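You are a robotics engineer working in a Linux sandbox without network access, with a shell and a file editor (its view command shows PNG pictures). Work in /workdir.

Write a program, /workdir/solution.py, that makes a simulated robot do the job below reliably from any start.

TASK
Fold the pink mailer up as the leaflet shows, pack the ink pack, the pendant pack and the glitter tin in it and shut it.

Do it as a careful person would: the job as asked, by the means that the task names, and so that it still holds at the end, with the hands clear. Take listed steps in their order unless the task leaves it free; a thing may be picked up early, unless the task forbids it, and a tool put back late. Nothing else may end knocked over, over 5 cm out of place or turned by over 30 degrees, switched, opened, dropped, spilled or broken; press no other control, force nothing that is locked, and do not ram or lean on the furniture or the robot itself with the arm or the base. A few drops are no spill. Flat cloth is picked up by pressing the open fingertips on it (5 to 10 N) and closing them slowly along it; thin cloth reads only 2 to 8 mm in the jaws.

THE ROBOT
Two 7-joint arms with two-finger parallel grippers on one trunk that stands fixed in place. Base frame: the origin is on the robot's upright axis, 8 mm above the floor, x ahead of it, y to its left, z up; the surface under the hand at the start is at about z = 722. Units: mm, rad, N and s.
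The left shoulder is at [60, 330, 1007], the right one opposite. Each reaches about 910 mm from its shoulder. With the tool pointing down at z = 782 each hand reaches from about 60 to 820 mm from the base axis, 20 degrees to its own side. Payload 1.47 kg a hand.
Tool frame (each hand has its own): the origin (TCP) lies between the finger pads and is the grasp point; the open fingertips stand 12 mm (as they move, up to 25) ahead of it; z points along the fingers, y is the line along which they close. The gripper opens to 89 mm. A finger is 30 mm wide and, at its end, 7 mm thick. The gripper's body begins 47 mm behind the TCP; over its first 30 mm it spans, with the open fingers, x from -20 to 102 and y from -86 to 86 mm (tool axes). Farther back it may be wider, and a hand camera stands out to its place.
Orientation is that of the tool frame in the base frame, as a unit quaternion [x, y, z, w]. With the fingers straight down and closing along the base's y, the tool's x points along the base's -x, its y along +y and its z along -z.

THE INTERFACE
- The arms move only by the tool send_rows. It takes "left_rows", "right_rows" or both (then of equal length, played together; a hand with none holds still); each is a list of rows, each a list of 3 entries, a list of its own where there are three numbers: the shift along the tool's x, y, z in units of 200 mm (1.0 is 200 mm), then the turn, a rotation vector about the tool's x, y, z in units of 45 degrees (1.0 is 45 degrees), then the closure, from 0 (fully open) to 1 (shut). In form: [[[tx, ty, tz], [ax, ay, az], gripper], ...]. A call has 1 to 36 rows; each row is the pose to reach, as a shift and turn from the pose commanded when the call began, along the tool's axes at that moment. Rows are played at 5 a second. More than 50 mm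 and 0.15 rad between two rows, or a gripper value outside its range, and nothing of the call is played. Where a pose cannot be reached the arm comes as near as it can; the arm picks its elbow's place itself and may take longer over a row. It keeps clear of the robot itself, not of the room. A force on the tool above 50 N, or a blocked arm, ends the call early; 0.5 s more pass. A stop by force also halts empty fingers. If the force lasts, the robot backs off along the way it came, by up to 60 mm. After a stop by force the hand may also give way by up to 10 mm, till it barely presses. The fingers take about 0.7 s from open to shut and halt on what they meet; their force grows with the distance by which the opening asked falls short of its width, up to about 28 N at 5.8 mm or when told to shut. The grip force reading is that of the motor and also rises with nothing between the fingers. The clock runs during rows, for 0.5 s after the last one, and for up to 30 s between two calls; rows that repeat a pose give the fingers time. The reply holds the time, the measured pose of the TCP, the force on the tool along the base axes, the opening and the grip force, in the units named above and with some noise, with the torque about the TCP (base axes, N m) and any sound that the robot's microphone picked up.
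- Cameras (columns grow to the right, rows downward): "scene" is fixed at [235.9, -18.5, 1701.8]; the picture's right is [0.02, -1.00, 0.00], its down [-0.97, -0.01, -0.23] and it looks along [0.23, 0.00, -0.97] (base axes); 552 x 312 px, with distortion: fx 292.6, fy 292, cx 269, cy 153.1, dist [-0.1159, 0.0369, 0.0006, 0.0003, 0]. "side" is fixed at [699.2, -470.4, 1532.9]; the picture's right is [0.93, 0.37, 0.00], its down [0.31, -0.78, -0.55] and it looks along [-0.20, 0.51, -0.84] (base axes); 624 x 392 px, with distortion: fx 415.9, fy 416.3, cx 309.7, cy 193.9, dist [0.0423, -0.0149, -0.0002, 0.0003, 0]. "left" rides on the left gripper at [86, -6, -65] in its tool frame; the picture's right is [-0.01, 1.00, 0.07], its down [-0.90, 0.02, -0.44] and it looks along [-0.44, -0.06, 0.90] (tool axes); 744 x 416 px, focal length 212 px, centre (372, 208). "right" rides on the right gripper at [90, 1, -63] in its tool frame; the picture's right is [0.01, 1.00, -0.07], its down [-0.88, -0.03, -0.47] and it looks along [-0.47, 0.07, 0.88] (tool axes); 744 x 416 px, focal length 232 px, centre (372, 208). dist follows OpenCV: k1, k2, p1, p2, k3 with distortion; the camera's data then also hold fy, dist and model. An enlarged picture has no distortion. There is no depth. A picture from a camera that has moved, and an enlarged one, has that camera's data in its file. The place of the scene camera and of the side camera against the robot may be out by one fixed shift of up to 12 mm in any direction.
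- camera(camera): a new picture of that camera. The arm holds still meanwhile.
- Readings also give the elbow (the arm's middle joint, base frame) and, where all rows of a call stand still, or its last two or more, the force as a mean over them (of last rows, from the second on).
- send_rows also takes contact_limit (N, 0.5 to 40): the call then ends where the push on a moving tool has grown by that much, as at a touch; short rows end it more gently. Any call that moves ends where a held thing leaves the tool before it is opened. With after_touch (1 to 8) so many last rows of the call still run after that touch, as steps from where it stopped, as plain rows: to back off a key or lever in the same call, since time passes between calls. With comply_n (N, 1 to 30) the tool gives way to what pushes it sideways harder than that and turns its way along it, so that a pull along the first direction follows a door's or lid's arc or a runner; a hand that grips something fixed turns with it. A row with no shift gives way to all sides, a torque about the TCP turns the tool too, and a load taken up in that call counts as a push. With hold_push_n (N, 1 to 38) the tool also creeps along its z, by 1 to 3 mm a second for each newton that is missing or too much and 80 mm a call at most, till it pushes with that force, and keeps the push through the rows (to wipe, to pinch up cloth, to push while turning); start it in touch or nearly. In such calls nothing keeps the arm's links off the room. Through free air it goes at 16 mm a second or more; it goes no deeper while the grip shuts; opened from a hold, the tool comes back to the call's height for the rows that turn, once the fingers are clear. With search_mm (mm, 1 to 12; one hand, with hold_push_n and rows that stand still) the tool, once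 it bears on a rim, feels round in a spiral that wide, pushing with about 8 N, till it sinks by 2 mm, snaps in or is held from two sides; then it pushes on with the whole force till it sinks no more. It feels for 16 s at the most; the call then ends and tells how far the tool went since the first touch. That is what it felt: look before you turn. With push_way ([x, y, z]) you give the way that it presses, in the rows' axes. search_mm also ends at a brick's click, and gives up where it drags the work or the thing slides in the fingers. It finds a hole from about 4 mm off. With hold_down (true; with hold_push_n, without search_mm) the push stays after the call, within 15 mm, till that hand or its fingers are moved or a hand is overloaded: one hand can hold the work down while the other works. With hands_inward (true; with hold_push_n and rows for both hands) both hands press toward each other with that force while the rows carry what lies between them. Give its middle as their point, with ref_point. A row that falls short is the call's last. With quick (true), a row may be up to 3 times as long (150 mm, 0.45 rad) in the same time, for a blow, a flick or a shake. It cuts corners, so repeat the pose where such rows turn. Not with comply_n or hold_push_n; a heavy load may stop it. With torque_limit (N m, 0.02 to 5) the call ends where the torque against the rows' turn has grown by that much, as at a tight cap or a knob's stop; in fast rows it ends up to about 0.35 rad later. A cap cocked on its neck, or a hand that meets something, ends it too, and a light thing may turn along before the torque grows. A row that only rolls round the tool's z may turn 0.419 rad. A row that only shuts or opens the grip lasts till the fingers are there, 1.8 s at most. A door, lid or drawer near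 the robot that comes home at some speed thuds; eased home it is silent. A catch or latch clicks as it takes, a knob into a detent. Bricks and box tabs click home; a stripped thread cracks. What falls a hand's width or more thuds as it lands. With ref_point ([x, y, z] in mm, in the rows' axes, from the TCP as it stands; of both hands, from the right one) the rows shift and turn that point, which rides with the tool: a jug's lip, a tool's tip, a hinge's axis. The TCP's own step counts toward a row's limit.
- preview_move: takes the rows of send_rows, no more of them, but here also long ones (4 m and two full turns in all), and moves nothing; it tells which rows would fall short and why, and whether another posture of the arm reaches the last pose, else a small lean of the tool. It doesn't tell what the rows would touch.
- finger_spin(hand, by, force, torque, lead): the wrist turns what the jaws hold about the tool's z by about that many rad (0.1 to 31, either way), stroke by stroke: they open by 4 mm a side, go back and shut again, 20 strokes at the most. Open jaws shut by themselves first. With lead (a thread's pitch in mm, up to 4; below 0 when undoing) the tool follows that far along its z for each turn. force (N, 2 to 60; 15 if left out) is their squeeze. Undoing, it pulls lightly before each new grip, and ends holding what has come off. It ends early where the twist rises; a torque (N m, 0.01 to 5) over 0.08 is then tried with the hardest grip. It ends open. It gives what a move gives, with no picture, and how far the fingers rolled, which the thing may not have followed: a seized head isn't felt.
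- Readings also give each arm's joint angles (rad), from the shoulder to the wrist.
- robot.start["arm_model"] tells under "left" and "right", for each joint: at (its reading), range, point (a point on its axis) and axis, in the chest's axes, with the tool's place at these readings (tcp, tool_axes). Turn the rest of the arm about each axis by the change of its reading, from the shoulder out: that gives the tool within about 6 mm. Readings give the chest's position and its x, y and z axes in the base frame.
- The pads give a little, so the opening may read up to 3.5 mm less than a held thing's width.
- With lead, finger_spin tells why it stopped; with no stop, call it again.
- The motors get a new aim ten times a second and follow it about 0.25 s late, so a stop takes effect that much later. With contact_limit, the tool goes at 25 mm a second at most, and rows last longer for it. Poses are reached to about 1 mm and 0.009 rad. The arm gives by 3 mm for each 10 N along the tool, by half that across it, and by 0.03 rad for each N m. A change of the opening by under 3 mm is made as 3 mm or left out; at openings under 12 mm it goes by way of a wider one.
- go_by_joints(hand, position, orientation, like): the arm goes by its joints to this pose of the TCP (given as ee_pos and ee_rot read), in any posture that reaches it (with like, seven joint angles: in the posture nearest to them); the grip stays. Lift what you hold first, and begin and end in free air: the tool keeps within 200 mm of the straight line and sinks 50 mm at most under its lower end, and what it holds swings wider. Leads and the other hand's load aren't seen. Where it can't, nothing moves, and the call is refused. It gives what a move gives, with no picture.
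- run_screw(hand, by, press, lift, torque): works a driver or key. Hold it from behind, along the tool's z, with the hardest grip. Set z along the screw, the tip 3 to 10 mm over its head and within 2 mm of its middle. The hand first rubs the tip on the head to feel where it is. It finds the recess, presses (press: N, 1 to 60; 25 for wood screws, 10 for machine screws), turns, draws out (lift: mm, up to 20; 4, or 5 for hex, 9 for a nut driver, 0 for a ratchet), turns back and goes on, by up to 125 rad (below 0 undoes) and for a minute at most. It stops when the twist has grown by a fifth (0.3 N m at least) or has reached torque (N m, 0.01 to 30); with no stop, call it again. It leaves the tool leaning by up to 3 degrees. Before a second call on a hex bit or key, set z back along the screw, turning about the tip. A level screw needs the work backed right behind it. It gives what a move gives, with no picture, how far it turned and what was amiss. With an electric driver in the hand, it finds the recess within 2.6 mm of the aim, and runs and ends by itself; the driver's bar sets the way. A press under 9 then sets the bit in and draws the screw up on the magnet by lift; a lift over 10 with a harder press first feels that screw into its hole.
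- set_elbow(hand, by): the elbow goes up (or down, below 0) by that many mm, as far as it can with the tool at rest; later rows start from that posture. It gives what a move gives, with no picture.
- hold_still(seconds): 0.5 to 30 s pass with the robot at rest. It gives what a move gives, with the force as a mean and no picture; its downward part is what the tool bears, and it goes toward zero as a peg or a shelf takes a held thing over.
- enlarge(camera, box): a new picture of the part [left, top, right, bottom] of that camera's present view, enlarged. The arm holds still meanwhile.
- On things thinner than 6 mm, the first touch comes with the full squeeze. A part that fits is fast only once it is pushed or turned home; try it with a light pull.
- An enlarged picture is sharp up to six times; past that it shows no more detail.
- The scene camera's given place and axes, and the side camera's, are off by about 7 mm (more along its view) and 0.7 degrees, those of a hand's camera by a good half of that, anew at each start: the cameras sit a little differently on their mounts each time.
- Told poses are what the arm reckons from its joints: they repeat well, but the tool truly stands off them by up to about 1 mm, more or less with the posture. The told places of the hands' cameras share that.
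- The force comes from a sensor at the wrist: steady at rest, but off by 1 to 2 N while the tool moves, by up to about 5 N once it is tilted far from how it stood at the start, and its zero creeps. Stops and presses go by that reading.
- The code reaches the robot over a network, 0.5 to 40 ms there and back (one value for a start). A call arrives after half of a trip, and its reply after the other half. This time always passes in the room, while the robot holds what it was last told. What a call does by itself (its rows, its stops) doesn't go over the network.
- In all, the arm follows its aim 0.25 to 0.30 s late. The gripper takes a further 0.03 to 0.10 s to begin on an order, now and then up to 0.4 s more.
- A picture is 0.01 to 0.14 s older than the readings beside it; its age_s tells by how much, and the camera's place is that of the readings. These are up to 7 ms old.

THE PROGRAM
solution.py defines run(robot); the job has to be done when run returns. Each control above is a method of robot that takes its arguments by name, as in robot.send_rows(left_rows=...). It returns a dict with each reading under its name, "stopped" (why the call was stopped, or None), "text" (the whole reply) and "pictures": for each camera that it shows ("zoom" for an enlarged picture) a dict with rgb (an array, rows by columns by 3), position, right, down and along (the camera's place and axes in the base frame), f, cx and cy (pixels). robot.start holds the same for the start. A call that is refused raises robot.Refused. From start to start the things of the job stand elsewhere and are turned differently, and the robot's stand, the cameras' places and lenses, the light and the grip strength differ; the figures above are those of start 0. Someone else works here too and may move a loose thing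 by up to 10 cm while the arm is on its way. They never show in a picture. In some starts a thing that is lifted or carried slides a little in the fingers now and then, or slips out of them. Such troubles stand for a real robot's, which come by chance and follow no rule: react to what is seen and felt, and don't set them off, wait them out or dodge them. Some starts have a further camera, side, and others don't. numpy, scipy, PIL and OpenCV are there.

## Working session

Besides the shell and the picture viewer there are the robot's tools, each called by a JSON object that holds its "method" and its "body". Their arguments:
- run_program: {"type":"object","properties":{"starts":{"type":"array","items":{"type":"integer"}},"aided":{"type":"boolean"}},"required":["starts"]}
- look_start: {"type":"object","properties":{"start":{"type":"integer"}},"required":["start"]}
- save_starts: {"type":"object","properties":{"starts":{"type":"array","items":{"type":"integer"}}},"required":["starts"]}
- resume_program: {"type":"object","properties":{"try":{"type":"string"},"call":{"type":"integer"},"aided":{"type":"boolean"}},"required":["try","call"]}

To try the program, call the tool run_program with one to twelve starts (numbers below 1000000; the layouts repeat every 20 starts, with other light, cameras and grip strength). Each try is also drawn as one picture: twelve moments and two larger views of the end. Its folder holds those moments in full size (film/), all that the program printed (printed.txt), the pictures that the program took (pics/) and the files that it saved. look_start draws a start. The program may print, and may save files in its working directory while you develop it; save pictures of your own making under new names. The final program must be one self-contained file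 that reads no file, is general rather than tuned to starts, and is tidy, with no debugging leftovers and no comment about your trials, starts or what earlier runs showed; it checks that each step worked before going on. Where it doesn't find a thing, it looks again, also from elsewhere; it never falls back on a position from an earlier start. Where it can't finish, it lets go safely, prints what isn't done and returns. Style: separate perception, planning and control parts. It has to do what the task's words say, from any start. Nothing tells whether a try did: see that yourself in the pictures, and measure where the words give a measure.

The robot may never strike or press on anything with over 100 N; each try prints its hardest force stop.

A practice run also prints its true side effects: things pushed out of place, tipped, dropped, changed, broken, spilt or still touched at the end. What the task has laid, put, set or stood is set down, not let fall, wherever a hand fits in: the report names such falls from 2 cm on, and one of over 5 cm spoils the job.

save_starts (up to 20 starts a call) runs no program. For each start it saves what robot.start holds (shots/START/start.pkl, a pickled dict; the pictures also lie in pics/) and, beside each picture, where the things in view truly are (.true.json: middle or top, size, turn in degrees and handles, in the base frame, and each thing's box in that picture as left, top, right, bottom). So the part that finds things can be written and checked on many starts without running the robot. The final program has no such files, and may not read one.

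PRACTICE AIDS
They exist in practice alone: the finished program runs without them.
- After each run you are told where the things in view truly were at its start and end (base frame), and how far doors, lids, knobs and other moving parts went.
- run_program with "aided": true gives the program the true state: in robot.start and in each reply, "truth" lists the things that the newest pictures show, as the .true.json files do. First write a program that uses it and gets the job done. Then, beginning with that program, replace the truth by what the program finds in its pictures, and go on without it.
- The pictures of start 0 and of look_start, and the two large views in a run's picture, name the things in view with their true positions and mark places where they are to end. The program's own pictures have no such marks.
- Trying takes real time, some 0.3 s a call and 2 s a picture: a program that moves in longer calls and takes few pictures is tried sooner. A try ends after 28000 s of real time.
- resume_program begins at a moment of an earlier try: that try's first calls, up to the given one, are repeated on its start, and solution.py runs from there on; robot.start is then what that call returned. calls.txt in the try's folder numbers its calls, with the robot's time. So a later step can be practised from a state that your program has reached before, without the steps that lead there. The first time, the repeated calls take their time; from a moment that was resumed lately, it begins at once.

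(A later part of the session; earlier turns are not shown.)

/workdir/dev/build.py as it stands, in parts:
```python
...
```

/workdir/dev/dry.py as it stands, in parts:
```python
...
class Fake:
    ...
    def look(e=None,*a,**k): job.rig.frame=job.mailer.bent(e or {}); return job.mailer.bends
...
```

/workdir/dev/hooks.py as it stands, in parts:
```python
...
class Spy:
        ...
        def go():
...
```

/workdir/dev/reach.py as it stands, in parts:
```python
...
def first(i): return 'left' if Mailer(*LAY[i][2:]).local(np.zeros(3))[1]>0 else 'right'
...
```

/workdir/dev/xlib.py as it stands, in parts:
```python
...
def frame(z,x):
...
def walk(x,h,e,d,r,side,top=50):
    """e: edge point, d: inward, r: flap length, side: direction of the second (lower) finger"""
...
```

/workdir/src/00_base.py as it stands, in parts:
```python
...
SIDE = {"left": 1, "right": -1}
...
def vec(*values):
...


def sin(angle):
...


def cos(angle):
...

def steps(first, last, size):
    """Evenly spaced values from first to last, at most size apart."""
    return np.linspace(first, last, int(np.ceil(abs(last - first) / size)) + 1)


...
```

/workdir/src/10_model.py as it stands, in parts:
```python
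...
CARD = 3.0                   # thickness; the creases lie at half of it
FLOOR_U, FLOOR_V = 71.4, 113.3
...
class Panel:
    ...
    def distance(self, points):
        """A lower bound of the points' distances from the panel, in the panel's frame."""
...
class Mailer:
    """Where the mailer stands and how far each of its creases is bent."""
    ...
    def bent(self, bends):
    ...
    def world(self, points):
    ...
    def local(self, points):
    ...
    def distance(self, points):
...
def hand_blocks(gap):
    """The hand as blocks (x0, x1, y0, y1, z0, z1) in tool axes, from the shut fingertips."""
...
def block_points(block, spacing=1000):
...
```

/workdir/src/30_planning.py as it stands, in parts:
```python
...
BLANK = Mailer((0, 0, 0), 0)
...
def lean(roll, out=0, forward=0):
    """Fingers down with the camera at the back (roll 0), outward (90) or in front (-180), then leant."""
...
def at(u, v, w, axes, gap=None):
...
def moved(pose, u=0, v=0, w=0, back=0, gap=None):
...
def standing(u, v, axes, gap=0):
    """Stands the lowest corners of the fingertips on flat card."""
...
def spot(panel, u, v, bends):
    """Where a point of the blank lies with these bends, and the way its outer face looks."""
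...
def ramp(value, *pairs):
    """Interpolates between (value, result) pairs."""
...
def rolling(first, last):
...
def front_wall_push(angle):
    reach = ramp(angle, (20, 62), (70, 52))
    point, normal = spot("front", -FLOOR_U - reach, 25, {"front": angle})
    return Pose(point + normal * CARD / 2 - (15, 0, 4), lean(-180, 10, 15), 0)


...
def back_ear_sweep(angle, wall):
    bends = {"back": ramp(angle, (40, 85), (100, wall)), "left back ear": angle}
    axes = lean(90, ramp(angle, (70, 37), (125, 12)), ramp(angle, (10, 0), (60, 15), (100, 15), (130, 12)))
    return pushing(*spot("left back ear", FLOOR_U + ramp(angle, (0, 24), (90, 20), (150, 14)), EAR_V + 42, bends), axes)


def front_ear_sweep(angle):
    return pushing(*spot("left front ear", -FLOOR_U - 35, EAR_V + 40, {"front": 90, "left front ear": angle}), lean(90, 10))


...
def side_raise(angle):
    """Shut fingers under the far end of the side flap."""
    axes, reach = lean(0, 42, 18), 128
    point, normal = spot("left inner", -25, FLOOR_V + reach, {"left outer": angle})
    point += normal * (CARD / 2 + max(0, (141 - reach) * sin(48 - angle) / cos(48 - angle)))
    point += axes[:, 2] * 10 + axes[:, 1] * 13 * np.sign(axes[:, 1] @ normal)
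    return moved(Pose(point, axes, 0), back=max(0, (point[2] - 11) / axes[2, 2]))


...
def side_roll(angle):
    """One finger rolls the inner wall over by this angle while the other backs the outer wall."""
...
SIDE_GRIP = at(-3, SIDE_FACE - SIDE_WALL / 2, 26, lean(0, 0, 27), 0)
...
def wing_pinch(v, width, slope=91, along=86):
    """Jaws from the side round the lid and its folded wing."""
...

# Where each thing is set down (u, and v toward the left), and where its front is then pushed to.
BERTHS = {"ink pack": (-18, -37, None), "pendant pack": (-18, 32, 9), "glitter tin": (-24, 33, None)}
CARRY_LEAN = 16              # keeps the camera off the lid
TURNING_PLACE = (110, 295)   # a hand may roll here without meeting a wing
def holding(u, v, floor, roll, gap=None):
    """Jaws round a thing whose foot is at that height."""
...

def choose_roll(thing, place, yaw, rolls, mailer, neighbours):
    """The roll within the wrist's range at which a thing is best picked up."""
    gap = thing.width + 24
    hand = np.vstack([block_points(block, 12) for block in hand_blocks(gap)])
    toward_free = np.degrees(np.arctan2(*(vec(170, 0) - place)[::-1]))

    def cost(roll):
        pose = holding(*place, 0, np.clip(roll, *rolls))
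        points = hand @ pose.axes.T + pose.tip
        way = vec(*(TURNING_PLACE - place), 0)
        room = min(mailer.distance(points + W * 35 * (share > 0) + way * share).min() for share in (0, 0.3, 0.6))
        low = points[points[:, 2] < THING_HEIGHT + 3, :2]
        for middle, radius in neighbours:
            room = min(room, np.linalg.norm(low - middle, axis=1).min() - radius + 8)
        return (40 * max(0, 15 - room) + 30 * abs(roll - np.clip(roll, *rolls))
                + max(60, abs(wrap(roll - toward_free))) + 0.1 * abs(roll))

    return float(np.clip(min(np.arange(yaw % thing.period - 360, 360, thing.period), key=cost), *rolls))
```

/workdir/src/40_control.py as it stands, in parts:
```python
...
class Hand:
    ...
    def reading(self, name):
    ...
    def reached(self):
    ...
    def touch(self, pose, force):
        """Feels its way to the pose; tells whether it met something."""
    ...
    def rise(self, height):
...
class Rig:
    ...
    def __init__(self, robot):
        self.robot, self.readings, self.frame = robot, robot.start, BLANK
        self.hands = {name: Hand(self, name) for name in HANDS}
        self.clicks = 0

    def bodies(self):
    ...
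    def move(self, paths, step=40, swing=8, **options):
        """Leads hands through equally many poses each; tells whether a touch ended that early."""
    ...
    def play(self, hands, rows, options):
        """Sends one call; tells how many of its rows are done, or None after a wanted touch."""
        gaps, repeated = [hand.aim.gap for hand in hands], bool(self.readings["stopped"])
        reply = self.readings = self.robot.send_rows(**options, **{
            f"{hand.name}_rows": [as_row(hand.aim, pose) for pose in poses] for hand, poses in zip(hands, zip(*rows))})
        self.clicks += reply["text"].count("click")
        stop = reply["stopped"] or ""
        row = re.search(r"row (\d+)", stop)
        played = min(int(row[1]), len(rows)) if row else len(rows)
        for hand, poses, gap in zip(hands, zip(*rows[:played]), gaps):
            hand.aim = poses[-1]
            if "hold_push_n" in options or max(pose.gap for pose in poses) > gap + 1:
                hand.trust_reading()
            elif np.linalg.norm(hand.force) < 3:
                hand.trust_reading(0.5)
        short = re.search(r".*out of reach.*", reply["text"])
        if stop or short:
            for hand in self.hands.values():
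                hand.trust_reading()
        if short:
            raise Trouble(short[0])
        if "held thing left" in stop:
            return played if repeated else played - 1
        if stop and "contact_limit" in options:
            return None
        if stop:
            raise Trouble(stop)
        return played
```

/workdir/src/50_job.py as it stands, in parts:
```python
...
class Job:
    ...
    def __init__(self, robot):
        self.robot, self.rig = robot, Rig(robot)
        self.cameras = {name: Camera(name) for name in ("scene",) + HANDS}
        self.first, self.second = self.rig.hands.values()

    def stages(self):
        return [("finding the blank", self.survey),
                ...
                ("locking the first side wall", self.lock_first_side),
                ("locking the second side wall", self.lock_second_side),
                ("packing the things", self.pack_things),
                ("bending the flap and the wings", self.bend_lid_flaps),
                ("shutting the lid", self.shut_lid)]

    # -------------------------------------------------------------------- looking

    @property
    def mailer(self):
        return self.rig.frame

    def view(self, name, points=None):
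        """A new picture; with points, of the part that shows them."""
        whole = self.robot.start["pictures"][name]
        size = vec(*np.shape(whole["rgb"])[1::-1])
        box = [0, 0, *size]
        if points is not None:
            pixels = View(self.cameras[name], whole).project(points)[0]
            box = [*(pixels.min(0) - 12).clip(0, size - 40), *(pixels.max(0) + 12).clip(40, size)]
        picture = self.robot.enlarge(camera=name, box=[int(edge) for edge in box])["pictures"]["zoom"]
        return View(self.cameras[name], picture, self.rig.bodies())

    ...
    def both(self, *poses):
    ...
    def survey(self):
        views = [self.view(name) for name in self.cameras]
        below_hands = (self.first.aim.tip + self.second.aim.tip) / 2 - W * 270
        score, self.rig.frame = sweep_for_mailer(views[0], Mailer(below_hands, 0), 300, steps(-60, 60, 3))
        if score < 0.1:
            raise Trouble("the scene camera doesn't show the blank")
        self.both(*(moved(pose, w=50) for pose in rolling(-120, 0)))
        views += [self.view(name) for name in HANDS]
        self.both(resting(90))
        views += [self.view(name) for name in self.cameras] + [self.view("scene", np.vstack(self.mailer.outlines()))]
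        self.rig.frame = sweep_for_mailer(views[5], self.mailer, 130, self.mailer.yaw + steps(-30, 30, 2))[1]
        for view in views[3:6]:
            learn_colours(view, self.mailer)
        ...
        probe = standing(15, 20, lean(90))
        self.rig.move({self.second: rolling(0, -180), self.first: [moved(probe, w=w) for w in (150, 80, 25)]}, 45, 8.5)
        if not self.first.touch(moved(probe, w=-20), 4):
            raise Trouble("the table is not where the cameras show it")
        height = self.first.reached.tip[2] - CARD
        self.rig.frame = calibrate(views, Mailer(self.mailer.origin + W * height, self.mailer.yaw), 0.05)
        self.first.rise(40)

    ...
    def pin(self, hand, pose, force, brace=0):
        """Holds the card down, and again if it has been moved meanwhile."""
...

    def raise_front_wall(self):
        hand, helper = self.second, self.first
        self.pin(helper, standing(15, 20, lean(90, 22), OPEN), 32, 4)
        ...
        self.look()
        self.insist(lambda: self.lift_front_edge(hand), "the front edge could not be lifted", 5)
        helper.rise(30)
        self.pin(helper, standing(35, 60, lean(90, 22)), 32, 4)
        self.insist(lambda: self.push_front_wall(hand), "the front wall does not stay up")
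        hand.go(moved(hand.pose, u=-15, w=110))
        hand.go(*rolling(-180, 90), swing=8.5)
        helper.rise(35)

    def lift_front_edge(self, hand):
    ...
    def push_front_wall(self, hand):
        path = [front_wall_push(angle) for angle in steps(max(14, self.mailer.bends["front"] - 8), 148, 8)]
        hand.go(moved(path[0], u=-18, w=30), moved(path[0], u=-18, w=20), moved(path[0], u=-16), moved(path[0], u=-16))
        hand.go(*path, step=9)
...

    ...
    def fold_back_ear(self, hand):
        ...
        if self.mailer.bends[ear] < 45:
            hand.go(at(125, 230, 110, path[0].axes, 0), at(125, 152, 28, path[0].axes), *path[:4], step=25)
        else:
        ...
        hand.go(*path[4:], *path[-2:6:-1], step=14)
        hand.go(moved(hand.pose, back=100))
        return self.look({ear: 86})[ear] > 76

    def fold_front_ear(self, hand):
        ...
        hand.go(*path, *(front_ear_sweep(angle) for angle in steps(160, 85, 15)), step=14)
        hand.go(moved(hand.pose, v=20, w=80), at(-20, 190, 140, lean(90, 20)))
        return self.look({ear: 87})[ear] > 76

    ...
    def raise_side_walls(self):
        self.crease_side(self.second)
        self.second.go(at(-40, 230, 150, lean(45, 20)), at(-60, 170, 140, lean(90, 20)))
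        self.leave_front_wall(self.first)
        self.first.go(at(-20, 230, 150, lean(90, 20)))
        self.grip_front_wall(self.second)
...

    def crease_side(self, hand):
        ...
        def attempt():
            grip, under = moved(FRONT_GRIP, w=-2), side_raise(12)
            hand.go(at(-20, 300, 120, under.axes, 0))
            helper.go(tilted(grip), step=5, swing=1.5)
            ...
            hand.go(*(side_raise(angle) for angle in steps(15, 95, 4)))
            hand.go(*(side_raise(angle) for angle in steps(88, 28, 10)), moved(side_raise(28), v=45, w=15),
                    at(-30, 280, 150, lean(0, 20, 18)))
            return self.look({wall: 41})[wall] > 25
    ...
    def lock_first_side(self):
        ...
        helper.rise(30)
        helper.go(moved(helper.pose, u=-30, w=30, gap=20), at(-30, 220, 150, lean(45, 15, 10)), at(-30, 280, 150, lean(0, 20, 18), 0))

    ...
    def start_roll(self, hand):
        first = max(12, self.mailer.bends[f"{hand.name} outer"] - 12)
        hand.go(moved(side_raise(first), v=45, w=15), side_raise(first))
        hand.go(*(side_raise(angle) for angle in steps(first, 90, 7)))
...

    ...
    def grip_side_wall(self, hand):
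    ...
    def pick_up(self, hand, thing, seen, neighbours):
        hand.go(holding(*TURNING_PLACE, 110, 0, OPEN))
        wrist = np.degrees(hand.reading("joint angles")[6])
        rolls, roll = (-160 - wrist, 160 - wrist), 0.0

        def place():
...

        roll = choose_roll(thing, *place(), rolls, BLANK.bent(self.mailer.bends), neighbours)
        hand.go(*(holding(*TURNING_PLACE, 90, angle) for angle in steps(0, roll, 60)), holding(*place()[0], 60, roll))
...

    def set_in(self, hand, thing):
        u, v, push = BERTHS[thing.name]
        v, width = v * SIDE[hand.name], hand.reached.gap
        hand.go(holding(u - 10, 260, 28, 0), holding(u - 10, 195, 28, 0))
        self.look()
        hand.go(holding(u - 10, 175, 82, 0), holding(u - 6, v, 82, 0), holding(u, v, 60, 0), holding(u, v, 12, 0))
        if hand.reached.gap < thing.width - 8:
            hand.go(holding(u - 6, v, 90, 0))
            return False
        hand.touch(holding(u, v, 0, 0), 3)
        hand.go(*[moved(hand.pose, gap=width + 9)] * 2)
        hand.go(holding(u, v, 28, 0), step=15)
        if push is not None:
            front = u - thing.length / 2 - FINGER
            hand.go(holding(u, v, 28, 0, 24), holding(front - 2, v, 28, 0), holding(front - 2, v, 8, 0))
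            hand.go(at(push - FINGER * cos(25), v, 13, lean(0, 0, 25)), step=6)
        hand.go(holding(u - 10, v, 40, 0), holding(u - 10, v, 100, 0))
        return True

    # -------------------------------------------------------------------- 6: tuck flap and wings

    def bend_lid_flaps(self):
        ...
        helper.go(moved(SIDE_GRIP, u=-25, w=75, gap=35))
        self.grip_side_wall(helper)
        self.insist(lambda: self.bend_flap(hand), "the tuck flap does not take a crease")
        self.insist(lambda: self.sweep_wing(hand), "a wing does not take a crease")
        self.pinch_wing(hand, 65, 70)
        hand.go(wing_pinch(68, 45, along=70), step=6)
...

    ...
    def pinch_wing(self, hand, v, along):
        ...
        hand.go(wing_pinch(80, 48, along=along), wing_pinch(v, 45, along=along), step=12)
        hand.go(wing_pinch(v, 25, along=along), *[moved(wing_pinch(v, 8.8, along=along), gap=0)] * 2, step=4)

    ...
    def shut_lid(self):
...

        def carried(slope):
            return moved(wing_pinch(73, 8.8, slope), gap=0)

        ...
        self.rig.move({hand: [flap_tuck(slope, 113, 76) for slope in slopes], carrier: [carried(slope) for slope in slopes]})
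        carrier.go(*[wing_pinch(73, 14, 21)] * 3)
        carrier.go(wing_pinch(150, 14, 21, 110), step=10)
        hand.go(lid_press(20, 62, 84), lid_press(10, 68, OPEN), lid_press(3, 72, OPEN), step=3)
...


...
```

```bash
cd /workdir && cat > dev/ed.py <<'EOF'
class F:
    def __init__(s,n):
        import glob; s.p=glob.glob(f'/workdir/src/{n}*')[0] if n[0].isdigit() else '/workdir/'+n; s.s=open(s.p).read()
    def r(s,a,b,n=1):
        assert s.s.count(a)==n or (n==0 and a in s.s),(s.s.count(a),a); s.s=s.s.replace(a,b); open(s.p,'w').write(s.s); return s
    def d(s,name,new):
        """replace a def (function or method) by new text"""
        import ast
        n=[x for x in ast.walk(ast.parse(s.s)) if isinstance(x,(ast.FunctionDef,ast.ClassDef)) and x.name==name]; assert len(n)==1,(name,len(n))
        L=s.s.split('\n'); e=n[0].end_lineno
        if not new:
            while e<len(L) and not L[e].strip(): e+=1
        s.s='\n'.join(L[:n[0].lineno-1]+(new.strip('\n').split('\n') if new else [])+L[e:]); open(s.p,'w').write(s.s); return s
EOF
python3 - <<'EOF'
exec(open('/workdir/dev/ed.py').read())
p=F('30')
p.d('resting','''
def resting(roll=70, gap=None):
    """Clear of the mailer and with a good view of it."""
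    return at(-10, 240, 190, lean(roll, ramp(roll, (0, 0), (70, 18)), ramp(roll, (-90, 0), (0, 15), (70, 0))), gap)
''')
p.r("lean(-180, 10, 15), 0)","lean(0, 10, 15), 0)")
p.r("axes = lean(90, ramp(angle, (70, 37), (125, 12))","axes = lean(70, ramp(angle, (70, 37), (125, 12))")
p.r('''"left front ear": angle}), lean(90, 10))''','''"left front ear": angle}), lean(60, 10))''')
p.r('''    """Shut fingers under the far end of the side flap."""
    axes, reach = lean(0, 42, 18), 128
    point, normal = spot("left inner", -25, FLOOR_V + reach, {"left outer": angle})
    point += normal * (CARD / 2 + max(0, (141 - reach) * sin(48 - angle) / cos(48 - angle)))
''','''    """Shut fingers under the far end of the side flap, the wrist off the shoulder and the camera off the wing."""
    u, out, forward = (ramp(angle, (35, first), (80, last)) for first, last in ((15, -25), (32, 42), (-20, 18)))
    axes, reach, wedge = lean(0, out, forward), 128, 90 - out - angle
    point, normal = spot("left inner", u, FLOOR_V + reach, {"left outer": angle})
    point += normal * (CARD / 2 + max(0, (141 - reach) * sin(wedge) / cos(wedge)))
''')
p.r('''# Where each thing is set down (u, and v toward the left), and where its front is then pushed to.
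BERTHS = {"ink pack": (-18, -37, None), "pendant pack": (-18, 32, 9), "glitter tin": (-24, 33, None)}
''','''# The things lie in a row. The outer ones are set down as far out as the hand fits, and then pushed on.
BERTHS = {"ink pack": -1, "pendant pack": 1, "glitter tin": 0}
ROW_U, SET_DOWN_V, ROW_END = -18, 59, 85
''')
p.r("def choose_roll(thing, place, yaw, rolls, mailer, neighbours):","def choose_roll(thing, place, yaw, shoulder, mailer, neighbours):")
p.r('''    toward_free = np.degrees(np.arctan2(*(vec(170, 0) - place)[::-1]))
''','''    toward_free, rolls = bearing(vec(170, 0) - place), bearing(shoulder[:2] - place) % 360 - vec(345, 45)
''')
F('00').r('''def steps(''','''def bearing(way):
    return np.degrees(np.arctan2(way[1], way[0]))


def steps(''')
c=F('40')
c.r('''    @property
    def other(self):''','''    @property
    def shoulder(self):
        start = self.rig.robot.start
        return self.mirror @ self.rig.frame.local(np.add(start["chest position"], start["arm_model"][self.name]["point"][0]))

    @property
    def other(self):''')
c.r("        self.clicks = 0\n","").r('''        self.clicks += reply["text"].count("click")\n''',"")
j=F('50')
j.r("resting(90)","resting()",0)
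j.r('''        self.rig.move({self.second: rolling(0, -180), self.first: [moved(probe, w=w) for w in (150, 80, 25)]}, 45, 8.5)
        if not self.first.touch(moved(probe, w=-20), 4):''','''        holder = self.edge_lifter().other
        self.rig.move({holder.other: rolling(0, -180), holder: [moved(probe, w=w) for w in (150, 80, 25)]}, 45, 8.5)
        if not holder.touch(moved(probe, w=-20), 4):''').r("self.first.reached.tip[2] - CARD","holder.reached.tip[2] - CARD").r("self.first.rise(40)","holder.rise(40)")
j.r('''        holder = self.edge_lifter().other
''','''        self.holder = holder = self.second if self.second.shoulder[1] > 70 else self.first     # else the arms cross
''').r('''        self.first, self.second = self.rig.hands.values()
''','''        self.first, self.second = self.rig.hands.values()
        self.holder = None
''')
j.r('''    def raise_front_wall(self):
        hand, helper = self.second, self.first''','''    def raise_front_wall(self):
        hand, helper = self.holder.other, self.holder''')
j.r('''        helper.rise(30)
        self.pin(helper, standing(35, 60''','''        hand.go(moved(hand.pose, w=90), *rolling(-180, 0), swing=8.5)
        helper.rise(30)
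        self.pin(helper, standing(35, 60''')
j.r('''        hand.go(moved(hand.pose, u=-15, w=110))
        hand.go(*rolling(-180, 90), swing=8.5)
        helper.rise(35)
''','''        hand.go(moved(hand.pose, u=-15, w=110))
        helper.rise(100)
        self.both(resting())
''')
j.r("hand.go(moved(path[0], u=-18, w=30), moved(path[0], u=-18, w=20),","hand.go(moved(path[0], u=-18, w=70), moved(path[0], u=-18, w=20),")
j.r('''        hand.go(moved(hand.pose, back=100))
        return self.look({ear: 86})''','''        hand.go(moved(hand.pose, back=30), at(0, 190, 120, lean(70, 18)))
        return self.look({ear: 86})''')
j.r("hand.go(at(125, 230, 110, path[0].axes, 0)","hand.go(at(125, 240, 130, lean(70, 25), 0), at(125, 200, 80, path[0].axes)")
j.r("at(-20, 190, 140, lean(90, 20))","at(-10, 190, 140, lean(70, 18))")
j.r("self.first.go(at(-20, 230, 150, lean(90, 20)))","self.first.go(resting())")
j.r("self.second.go(at(-40, 230, 150, lean(45, 20)), at(-60, 170, 140, lean(90, 20)))","self.second.go(at(-60, 170, 140, lean(90, 20)))")
j.r("hand.go(at(-20, 300, 120, under.axes, 0))","hand.go(at(15, 295, 90, lean(0, 20, -20), 0))")
j.r('''moved(side_raise(28), v=45, w=15),
                    at(-30, 280, 150, lean(0, 20, 18)))''','''moved(side_raise(28), v=30, w=15),
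                    resting(0))''')
j.r("hand.go(moved(side_raise(first), v=45, w=15), side_raise(first))","hand.go(at(15, 275, 110, lean(0, 20, -20), 0), moved(side_raise(first), v=20, w=10), side_raise(first))")
j.r("helper.go(moved(helper.pose, u=-30, w=30, gap=20), at(-30, 220, 150, lean(45, 15, 10)), at(-30, 280, 150, lean(0, 20, 18), 0))","helper.go(moved(helper.pose, u=-30, w=30, gap=20), at(-30, 220, 150, lean(45, 15, 10)), resting(0, 0))")
j.r('''        wrist = np.degrees(hand.reading("joint angles")[6])
        rolls, roll = (-160 - wrist, 160 - wrist), 0.0
''','').r("*place(), rolls,","*place(), hand.shoulder,")
j.d('set_in','''
    def set_in(self, hand, thing):
        side, width = BERTHS[thing.name] * SIDE[hand.name], hand.reached.gap
        v = side * (SET_DOWN_V - width / 2) if side else -3 * SIDE[hand.name]
        hand.go(holding(30, 260, 28, 0), holding(ROW_U - 6, 195, 28, 0))
        self.look()
        hand.go(holding(ROW_U - 6, 175, 82, 0), holding(ROW_U - 6, v, 82, 0), holding(ROW_U, v, 60, 0), holding(ROW_U, v, 26, 0))
        if hand.reached.gap < thing.width - 8:
            hand.go(holding(ROW_U - 6, v, 90, 0))
            return False
        hand.touch(holding(ROW_U, v, -1, 0), 3)
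        hand.go(*[moved(hand.pose, gap=width + 6)] * 2)
        hand.go(holding(ROW_U, v, 28, 0), step=15)
        if side:
            beside = side * (SET_DOWN_V - width - 19)
            hand.go(*(holding(ROW_U, beside, 28, 0, gap) for gap in (30, 10, 0, 0)), holding(ROW_U, beside, 6, 0), step=15)
            hand.go(holding(ROW_U, side * (ROW_END - width - 9), 6, 0), step=6)
        hand.go(holding(ROW_U - 6, 0, 40, 0), holding(ROW_U - 10, 0, 100, 0))
        return True
''')
j.r('''        self.grip_side_wall(helper)
''','''        self.grip_side_wall(helper)
        self.rig.frame = Mailer(self.mailer.world(30 * U), self.mailer.yaw - np.clip(self.mailer.yaw, -24, 24), self.mailer.bends)
        helper.go(SIDE_GRIP, step=6, swing=2)      # square to the robot, both arms have room at its sides
''')
j.r("*[moved(wing_pinch(v, 8.8, along=along), gap=0)] * 2","*[wing_pinch(v, 12, along=along)] * 2").r("return moved(wing_pinch(73, 8.8, slope), gap=0)","return wing_pinch(73, 12, slope)")
j.r("wing_pinch(73, 14, 21)","wing_pinch(73, 16, 21)").r("wing_pinch(150, 14, 21, 110)","wing_pinch(150, 16, 21, 110)")
EOF
cd dev; python3 dry.py p 18 12 16 | grep -E " (d1|d20|b[0-9]{2}@|b1[0-3])"; python3 dry.py c 1
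```

```text
attempt:240 b136@18F d201@18F
attempt:242 b141@18F d221@16F d209@16S d203@18F
attempt:243 b141@18F d222@16F d210@16S d203@18F
start_roll:274 b141@18F d221@16F d209@16S d204@18F
shut_lid:430 b152@16F b128@18F
shut_lid:434 b154@16F b125@18F d216@16F d200@18F
215 calls 447.0999999999999 s right
attempt:149 l knuck:FW
attempt:186 r knuck:RLW
start_roll:275 r cam:RLW
lock_first_side:258 l knuck:L knuck:LLW
finish_roll:278 r cam:RLW
finish_roll:280 r knuck:RFE
finish_roll:289 r body:RFE
lock_first_side:261 l knuck:L knuck:LLW
finish_roll:280 l knuck:LFE
finish_roll:289 l body:LFE
set_in:357 r knuck:RIW knuck:RWT
set_in:358 r knuck:RIW knuck:RWT
set_in:357 l knuck:LIW knuck:LWT
set_in:358 l knuck:LIW knuck:LWT
bend_lid_flaps:375 r knuck:FW knuck:RFE knuck:RIW knuck:ROW knuck:RWT
bend_flap:392 l body:LLW knuck:LLW
bend_flap:393 l knuck:LLW
sweep_wing:401 l knuck:LLW
pinch_wing:407 l body:LLW knuck:LLW
pinch_wing:408 l body:LLW knuck:L knuck:LLW
bend_lid_flaps:379 l body:LLW knuck:L knuck:LLW
sweep_wing:401 r knuck:RLW
pinch_wing:407 r knuck:RLW
pinch_wing:408 r knuck:RLW
shut_lid:422 r knuck:L knuck:RLW
shut_lid:428 r knuck:L knuck:RLW
shut_lid:428 l body:L body:TF cam:L cam:LLW cam:TF knuck:TF
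shut_lid:429 r knuck:ROW knuck:RWT
shut_lid:431 l body:L body:TF brk:TF cam:L cam:LLW cam:TF knuck:L knuck:TF
shut_lid:432 l block:L block:TF body:L body:TF brk:TF cam:L cam:LLW cam:TF knuck:L knuck:TF
shut_lid:433 l body:L body:TF brk:TF cam:L cam:LLW cam:TF knuck:L knuck:TF
```

```bash
cd /workdir/dev && python3 - <<'EOF'
from lib import *
m=BLANK.bent({'back':90})
pts=np.vstack([block_points(b,6) for b in hand_blocks(0)[3:5]])
print([(a,round(float(m.distance(pts@side_raise(a).axes.T+side_raise(a).tip).min()))) for a in range(40,96,5)])
print([(a,round(float((pts@side_raise(a).axes.T+side_raise(a).tip)[:,2].min()))) for a in (12,20,28)],side_raise(12).tip)
print([(a,round(float(m.distance(pts@side_roll(a).axes.T+side_roll(a).tip).min()))) for a in range(10,176,20)])
EOF
cd ..; python3 dev/build.py dev
```

```text
[(40, 89), (45, 83), (50, 75), (55, 67), (60, 59), (65, 50), (70, 41), (75, 32), (80, 32), (85, 28), (90, 23), (95, 18)]
[(12, 31), (20, 40), (28, 59)] [ 14.1 255.3  11. ]
[(10, 28), (30, 15), (50, 0), (70, -1), (90, 0), (110, 7), (130, 11), (150, 12), (170, 12)]
```

{"method": "run_program", "body": {"starts": [3,12,16,18], "aided": true}}

```text
start 3: the program ran to its end; ended at 546 s after 386 calls; force stops 0; side effects: none; picture: runs/039_start3/film.png
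truly, at the start (base frame, mm): pink mailer middle [425.0, 29.0, 731.0], turned -85.0 degrees; ink pack middle [694.0, -254.0, 738.0], turned 84.0 degrees; pink mailer inside top [429.0, 29.0, 733.0], turned -85.0 degrees; pendant pack middle [714.0, 266.0, 738.0], turned 150.0 degrees; glitter tin middle [537.0, 246.0, 738.0], turned -78.0 degrees; pink mailer right wall top middle [442.0, -155.0, 731.0], turned to 0.0 degrees (shut 90.0, open 0.0); pink mailer right inner wall middle [445.0, -192.0, 731.0], turned to 0.0 degrees (shut 90.0, open 0.0); pink mailer right outer wall middle [438.0, -118.0, 731.0], turned to 0.0 degrees (shut 90.0, open 0.0); pink mailer left wall top middle [407.0, 213.0, 731.0], turned to 0.0 degrees (shut 90.0, open 0.0); pink mailer left outer wall middle [411.0, 176.0, 731.0], turned to 0.0 degrees (shut 90.0, open 0.0); pink mailer left inner wall middle [404.0, 250.0, 731.0], turned to 0.0 degrees (shut 90.0, open 0.0); pink mailer right front ear middle [334.0, -123.0, 731.0], turned to -0.0 degrees (shut 90.0, open 0.0); pink mailer left back ear middle [515.0, 181.0, 731.0], turned to 0.0 degrees (shut 90.0, open 0.0); pink mailer right back ear middle [542.0, -103.0, 731.0], turned to 0.0 degrees (shut 90.0, open 0.0); pink mailer left front ear middle [307.0, 161.0, 731.0], turned to -0.0 degrees (shut 90.0, open 0.0); pink mailer back wall middle [530.0, 39.0, 731.0], turned to -0.0 degrees (shut 90.0, open 0.0)
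truly, at the end (base frame, mm): pink mailer middle [457.0, 18.0, 731.0], turned -86.0 degrees; ink pack middle [441.0, -53.0, 741.0], turned 6.0 degrees; pink mailer inside top [461.0, 18.0, 733.0], turned -86.0 degrees; pendant pack middle [436.0, 78.0, 741.0], turned 2.0 degrees; glitter tin middle [437.0, 13.0, 741.0], turned -29.0 degrees; pink mailer left wall top middle [450.0, 127.0, 799.0], turned to 87.9 degrees (shut 90.0, open 0.0); pink mailer right wall top middle [464.0, -92.0, 799.0], turned to 90.8 degrees (shut 90.0, open 0.0); pink mailer left outer wall middle [450.0, 131.0, 765.0], turned to 89.6 degrees (shut 90.0, open 0.0); pink mailer right outer wall middle [465.0, -96.0, 765.0], turned to 89.6 degrees (shut 90.0, open 0.0); pink mailer left inner wall middle [450.0, 124.0, 766.0], turned to 91.5 degrees (shut 90.0, open 0.0); pink mailer left lid wing middle [450.0, 115.0, 771.0], turned to 99.1 degrees (shut 90.0, open 0.0); pink mailer right lid wing middle [463.0, -85.0, 771.0], turned to 89.1 degrees (shut 90.0, open 0.0); pink mailer right front ear middle [425.0, -95.0, 764.0], turned to 89.6 degrees (shut 90.0, open 0.0); pink mailer left back ear middle [488.0, 130.0, 763.0], turned to 89.6 degrees (shut 90.0, open 0.0); pink mailer left front ear middle [411.0, 125.0, 764.0], turned to 89.6 degrees (shut 90.0, open 0.0); pink mailer right inner wall middle [464.0, -89.0, 765.0], turned to 88.6 degrees (shut 90.0, open 0.0)
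truly, parts that move: pink mailer right wall top turns from 90 (shut) to 0 (open) degrees: 0 at the start, -0.2 to 91.1 on the way, 90.8 at the end; pink mailer right inner wall turns from 90 (shut) to 0 (open) degrees: 0 at the start, 0 to 108.7 on the way, 88.6 at the end; pink mailer right outer wall turns from 90 (shut) to 0 (open) degrees: 0 at the start, 0 to 90.4 on the way, 89.6 at the end; pink mailer left wall top turns from 90 (shut) to 0 (open) degrees: 0 at the start, 0 to 89.5 on the way, 87.9 at the end; pink mailer left outer wall turns from 90 (shut) to 0 (open) degrees: 0 at the start, 0 to 90.4 on the way, 89.6 at the end; pink mailer left inner wall turns from 90 (shut) to 0 (open) degrees: 0 at the start, 0 to 108.4 on the way, 91.5 at the end; pink mailer right front ear turns from 90 (shut) to 0 (open) degrees: -0 at the start, -12.9 to 90 on the way, 89.6 at the end; pink mailer left back ear turns from 90 (shut) to 0 (open) degrees: 0 at the start, -11.9 to 90 on the way, 89.6 at the end
The mailer is folded, packed and shut.

start 12: the program ran to its end; ended at 323 s after 224 calls; force stops 0; side effects: none; picture: runs/039_start12/film.png
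truly, at the start (base frame, mm): pink mailer middle [407.0, 116.0, 737.0], turned -109.0 degrees; ink pack middle [611.0, -226.0, 744.0], turned 167.0 degrees; pink mailer inside top [411.0, 114.0, 738.0], turned -109.0 degrees; pendant pack middle [766.0, 129.0, 744.0], turned -89.0 degrees; glitter tin middle [607.0, 272.0, 743.0], turned -94.0 degrees; pink mailer right back ear middle [458.0, -53.0, 737.0], turned to 0.0 degrees (shut 90.0, open 0.0); pink mailer right wall top middle [346.0, -59.0, 737.0], turned to 0.0 degrees (shut 90.0, open 0.0); pink mailer right inner wall middle [334.0, -93.0, 737.0], turned to 0.0 degrees (shut 90.0, open 0.0); pink mailer right lid wing middle [564.0, -75.0, 737.0], turned to 0.0 degrees (shut 90.0, open 0.0); pink mailer right outer wall middle [358.0, -23.0, 737.0], turned to 0.0 degrees (shut 90.0, open 0.0); pink mailer left outer wall middle [456.0, 255.0, 737.0], turned to 0.0 degrees (shut 90.0, open 0.0); pink mailer left front ear middle [356.0, 285.0, 737.0], turned to -0.0 degrees (shut 90.0, open 0.0); pink mailer left wall top middle [469.0, 290.0, 737.0], turned to 0.0 degrees (shut 90.0, open 0.0); pink mailer front wall middle [308.0, 151.0, 737.0], turned to 0.0 degrees (shut 90.0, open 0.0); pink mailer left inner wall middle [481.0, 325.0, 737.0], turned to 0.0 degrees (shut 90.0, open 0.0); pink mailer left back ear middle [553.0, 215.0, 737.0], turned to 0.0 degrees (shut 90.0, open 0.0)
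truly, at the end (base frame, mm): pink mailer middle [412.0, 117.0, 737.0], turned -107.0 degrees; ink pack middle [611.0, -226.0, 744.0], turned 167.0 degrees; pink mailer inside top [416.0, 116.0, 738.0], turned -107.0 degrees; pendant pack middle [768.0, 132.0, 744.0], turned -90.0 degrees; glitter tin middle [607.0, 272.0, 743.0], turned -94.0 degrees; pink mailer left wall top middle [445.0, 223.0, 805.0], turned to 92.0 degrees (shut 90.0, open 0.0); pink mailer right wall top middle [379.0, 12.0, 805.0], turned to 87.3 degrees (shut 90.0, open 0.0); pink mailer left front ear middle [408.0, 234.0, 770.0], turned to 89.6 degrees (shut 90.0, open 0.0); pink mailer right front ear middle [342.0, 24.0, 770.0], turned to 89.6 degrees (shut 90.0, open 0.0); pink mailer left inner wall middle [444.0, 219.0, 771.0], turned to 87.4 degrees (shut 90.0, open 0.0); pink mailer left outer wall middle [446.0, 226.0, 771.0], turned to 89.6 degrees (shut 90.0, open 0.0); pink mailer right inner wall middle [380.0, 16.0, 771.0], turned to 92.1 degrees (shut 90.0, open 0.0); pink mailer right outer wall middle [378.0, 9.0, 771.0], turned to 89.6 degrees (shut 90.0, open 0.0); pink mailer left back ear middle [483.0, 211.0, 770.0], turned to 89.6 degrees (shut 90.0, open 0.0); pink mailer right back ear middle [417.0, 1.0, 770.0], turned to 89.6 degrees (shut 90.0, open 0.0); pink mailer right lid wing middle [445.0, -27.0, 876.0], turned to 1.3 degrees (shut 90.0, open 0.0)
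truly, parts that move: pink mailer right back ear turns from 90 (shut) to 0 (open) degrees: 0 at the start, -11.5 to 91.4 on the way, 89.6 at the end; pink mailer right wall top turns from 90 (shut) to 0 (open) degrees: 0 at the start, 0 to 88.1 on the way, 87.3 at the end; pink mailer right inner wall turns from 90 (shut) to 0 (open) degrees: 0 at the start, 0 to 109.2 on the way, 92.1 at the end; pink mailer right lid wing turns from 90 (shut) to 0 (open) degrees: 0 at the start, 0 to 1.5 on the way, 1.3 at the end; pink mailer right outer wall turns from 90 (shut) to 0 (open) degrees: 0 at the start, 0 to 90.4 on the way, 89.6 at the end; pink mailer left outer wall turns from 90 (shut) to 0 (open) degrees: 0 at the start, 0 to 90.4 on the way, 89.6 at the end; pink mailer left front ear turns from 90 (shut) to 0 (open) degrees: -0 at the start, -10.1 to 90 on the way, 89.6 at the end; pink mailer left wall top turns from 90 (shut) to 0 (open) degrees: 0 at the start, -0.2 to 97.4 on the way, 92 at the end
Stopped while locking the second side wall: left hand out of reach, approached as far as the arm can: row 1 (row 1: the arm would meet the robot's body; short by 4.0 mm and 0.0 rad).
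Not done: locking the second side wall, packing the things, bending the flap and the wings, shutting the lid

start 16: the program ran to its end; ended at 394 s after 278 calls; force stops 0; side effects: none; picture: runs/039_start16/film.png
truly, at the start (base frame, mm): pink mailer middle [356.0, -7.0, 725.0], turned -91.0 degrees; ink pack middle [666.0, -235.0, 732.0], turned -160.0 degrees; pink mailer inside top [360.0, -7.0, 726.0], turned -91.0 degrees; pendant pack middle [704.0, 206.0, 732.0], turned 21.0 degrees; glitter tin middle [727.0, 114.0, 731.0], turned 80.0 degrees; pink mailer right back ear middle [457.0, -152.0, 725.0], turned to 0.0 degrees (shut 90.0, open 0.0); pink mailer right outer wall middle [353.0, -155.0, 725.0], turned to 0.0 degrees (shut 90.0, open 0.0); pink mailer right wall top middle [352.0, -192.0, 725.0], turned to 0.0 degrees (shut 90.0, open 0.0); pink mailer left back ear middle [463.0, 133.0, 725.0], turned to 0.0 degrees (shut 90.0, open 0.0); pink mailer left wall top middle [359.0, 178.0, 725.0], turned to 0.0 degrees (shut 90.0, open 0.0); pink mailer left inner wall middle [360.0, 214.0, 725.0], turned to 0.0 degrees (shut 90.0, open 0.0); pink mailer right inner wall middle [351.0, -229.0, 725.0], turned to 0.0 degrees (shut 90.0, open 0.0); pink mailer left outer wall middle [359.0, 140.0, 725.0], turned to 0.0 degrees (shut 90.0, open 0.0); pink mailer right lid wing middle [564.0, -139.0, 725.0], turned to 0.0 degrees (shut 90.0, open 0.0); pink mailer back wall middle [461.0, -9.0, 725.0], turned to -0.0 degrees (shut 90.0, open 0.0); pink mailer left lid wing middle [569.0, 116.0, 725.0], turned to 0.0 degrees (shut 90.0, open 0.0)
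truly, at the end (base frame, mm): pink mailer middle [362.0, -9.0, 725.0], turned -92.0 degrees; ink pack middle [613.0, -174.0, 732.0], turned -163.0 degrees; pink mailer inside top [366.0, -9.0, 726.0], turned -92.0 degrees; pendant pack middle [704.0, 206.0, 732.0], turned 21.0 degrees; glitter tin middle [727.0, 114.0, 731.0], turned 80.0 degrees; pink mailer left lid wing middle [441.0, 117.0, 865.0], turned to 0.0 degrees (shut 90.0, open 0.0); pink mailer right lid wing middle [433.0, -139.0, 865.0], turned to 1.3 degrees (shut 90.0, open 0.0); pink mailer left wall top middle [365.0, 101.0, 793.0], turned to 91.9 degrees (shut 90.0, open 0.0); pink mailer right wall top middle [359.0, -119.0, 793.0], turned to 90.0 degrees (shut 90.0, open 0.0); pink mailer left outer wall middle [365.0, 105.0, 759.0], turned to 89.6 degrees (shut 90.0, open 0.0); pink mailer right outer wall middle [359.0, -122.0, 759.0], turned to 89.6 degrees (shut 90.0, open 0.0); pink mailer right front ear middle [320.0, -118.0, 758.0], turned to 89.6 degrees (shut 90.0, open 0.0); pink mailer left front ear middle [326.0, 102.0, 758.0], turned to 89.6 degrees (shut 90.0, open 0.0); pink mailer right inner wall middle [360.0, -115.0, 759.0], turned to 89.3 degrees (shut 90.0, open 0.0); pink mailer left inner wall middle [365.0, 97.0, 759.0], turned to 87.5 degrees (shut 90.0, open 0.0); pink mailer left back ear middle [405.0, 100.0, 758.0], turned to 89.6 degrees (shut 90.0, open 0.0)
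truly, parts that move: pink mailer right back ear turns from 90 (shut) to 0 (open) degrees: 0 at the start, -10.4 to 91.5 on the way, 89.6 at the end; pink mailer right outer wall turns from 90 (shut) to 0 (open) degrees: 0 at the start, 0 to 90.4 on the way, 89.6 at the end; pink mailer right wall top turns from 90 (shut) to 0 (open) degrees: 0 at the start, 0 to 91.3 on the way, 90 at the end; pink mailer left back ear turns from 90 (shut) to 0 (open) degrees: 0 at the start, -10.4 to 90 on the way, 89.6 at the end; pink mailer left wall top turns from 90 (shut) to 0 (open) degrees: 0 at the start, -0.2 to 92 on the way, 91.9 at the end; pink mailer left inner wall turns from 90 (shut) to 0 (open) degrees: 0 at the start, 0 to 109.5 on the way, 87.5 at the end; pink mailer right inner wall turns from 90 (shut) to 0 (open) degrees: 0 at the start, 0 to 107.4 on the way, 89.3 at the end; pink mailer left outer wall turns from 90 (shut) to 0 (open) degrees: 0 at the start, -0.1 to 90.4 on the way, 89.6 at the end
Stopped while packing the things: the ink pack could not be packed.
Not done: packing the things, bending the flap and the wings, shutting the lid

start 18: the program ran to its end; ended at 67 s after 50 calls; force stops 0; side effects: gift mailer is still touched; picture: runs/039_start18/film.png
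truly, at the start (base frame, mm): pink mailer middle [420.0, 79.0, 729.0], turned -124.0 degrees; ink pack middle [449.0, -224.0, 736.0], turned 21.0 degrees; pink mailer inside top [424.0, 77.0, 730.0], turned -124.0 degrees; pendant pack middle [739.0, 175.0, 735.0], turned -66.0 degrees; glitter tin middle [655.0, 209.0, 736.0], turned 89.0 degrees; pink mailer left front ear middle [415.0, 255.0, 729.0], turned to -0.0 degrees (shut 90.0, open 0.0); pink mailer left wall top middle [525.0, 231.0, 729.0], turned to 0.0 degrees (shut 90.0, open 0.0); pink mailer left outer wall middle [504.0, 200.0, 729.0], turned to 0.0 degrees (shut 90.0, open 0.0); pink mailer left inner wall middle [546.0, 261.0, 729.0], turned to 0.0 degrees (shut 90.0, open 0.0); pink mailer left back ear middle [587.0, 137.0, 729.0], turned to 0.0 degrees (shut 90.0, open 0.0); pink mailer front wall middle [333.0, 138.0, 729.0], turned to 0.0 degrees (shut 90.0, open 0.0); pink mailer right back ear middle [426.0, -98.0, 729.0], turned to 0.0 degrees (shut 90.0, open 0.0); pink mailer right lid wing middle [522.0, -146.0, 729.0], turned to 0.0 degrees (shut 90.0, open 0.0); pink mailer back wall middle [507.0, 19.0, 729.0], turned to -0.0 degrees (shut 90.0, open 0.0); pink mailer right outer wall middle [337.0, -43.0, 729.0], turned to 0.0 degrees (shut 90.0, open 0.0); pink mailer right wall top middle [316.0, -74.0, 729.0], turned to 0.0 degrees (shut 90.0, open 0.0)
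truly, at the end (base frame, mm): pink mailer middle [418.0, 76.0, 729.0], turned -125.0 degrees; ink pack middle [449.0, -224.0, 736.0], turned 21.0 degrees; pink mailer inside top [422.0, 74.0, 730.0], turned -125.0 degrees; pendant pack middle [739.0, 175.0, 735.0], turned -66.0 degrees; glitter tin middle [655.0, 209.0, 736.0], turned 89.0 degrees; pink mailer back wall middle [505.0, 16.0, 729.0], turned to 0.0 degrees (shut 90.0, open 0.0); pink mailer front wall middle [335.0, 134.0, 744.0], turned to 27.1 degrees (shut 90.0, open 0.0); pink mailer right outer wall middle [334.0, -45.0, 729.0], turned to 0.0 degrees (shut 90.0, open 0.0); pink mailer right back ear middle [423.0, -100.0, 729.0], turned to 0.0 degrees (shut 90.0, open 0.0); pink mailer right wall top middle [313.0, -76.0, 729.0], turned to -0.0 degrees (shut 90.0, open 0.0); pink mailer left front ear middle [417.0, 251.0, 744.0], turned to 0.0 degrees (shut 90.0, open 0.0); pink mailer right front ear middle [254.0, 17.0, 744.0], turned to -0.0 degrees (shut 90.0, open 0.0); pink mailer right inner wall middle [292.0, -106.0, 729.0], turned to -0.0 degrees (shut 90.0, open 0.0); pink mailer lid middle [590.0, -43.0, 729.0], turned to -0.0 degrees (shut 90.0, open 0.0); pink mailer right lid wing middle [519.0, -149.0, 729.0], turned to 0.0 degrees (shut 90.0, open 0.0); pink mailer left outer wall middle [502.0, 197.0, 729.0], turned to 0.0 degrees (shut 90.0, open 0.0)
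truly, parts that move: pink mailer left front ear turns from 90 (shut) to 0 (open) degrees: -0 at the start, -0 to -0 on the way, 0 at the end; pink mailer left wall top turns from 90 (shut) to 0 (open) degrees: 0 at the start, 0 to 0 on the way, -0 at the end; pink mailer left outer wall turns from 90 (shut) to 0 (open) degrees: 0 at the start, 0 to 0 on the way, 0 at the end; pink mailer left inner wall turns from 90 (shut) to 0 (open) degrees: 0 at the start, 0 to 0 on the way, 0 at the end; pink mailer left back ear turns from 90 (shut) to 0 (open) degrees: 0 at the start, 0 to 0 on the way, 0 at the end; pink mailer front wall turns from 90 (shut) to 0 (open) degrees: 0 at the start, 0 to 60.4 on the way, 27.1 at the end; pink mailer right back ear turns from 90 (shut) to 0 (open) degrees: 0 at the start, 0 to 0 on the way, 0 at the end; pink mailer right lid wing turns from 90 (shut) to 0 (open) degrees: 0 at the start, 0 to 0 on the way, 0 at the end
Stopped while raising the front wall: left hand out of reach, approached as far as the arm can: row 10 (row 10: the arm would meet the robot's body; short by 12.0 mm and 0.0 rad).
Not done: raising the front wall, creasing the back wall, raising the back wall, folding the ears in, raising the side walls, locking the first side wall, locking the second side wall, packing the things, bending the flap and the wings, shutting the lid
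```

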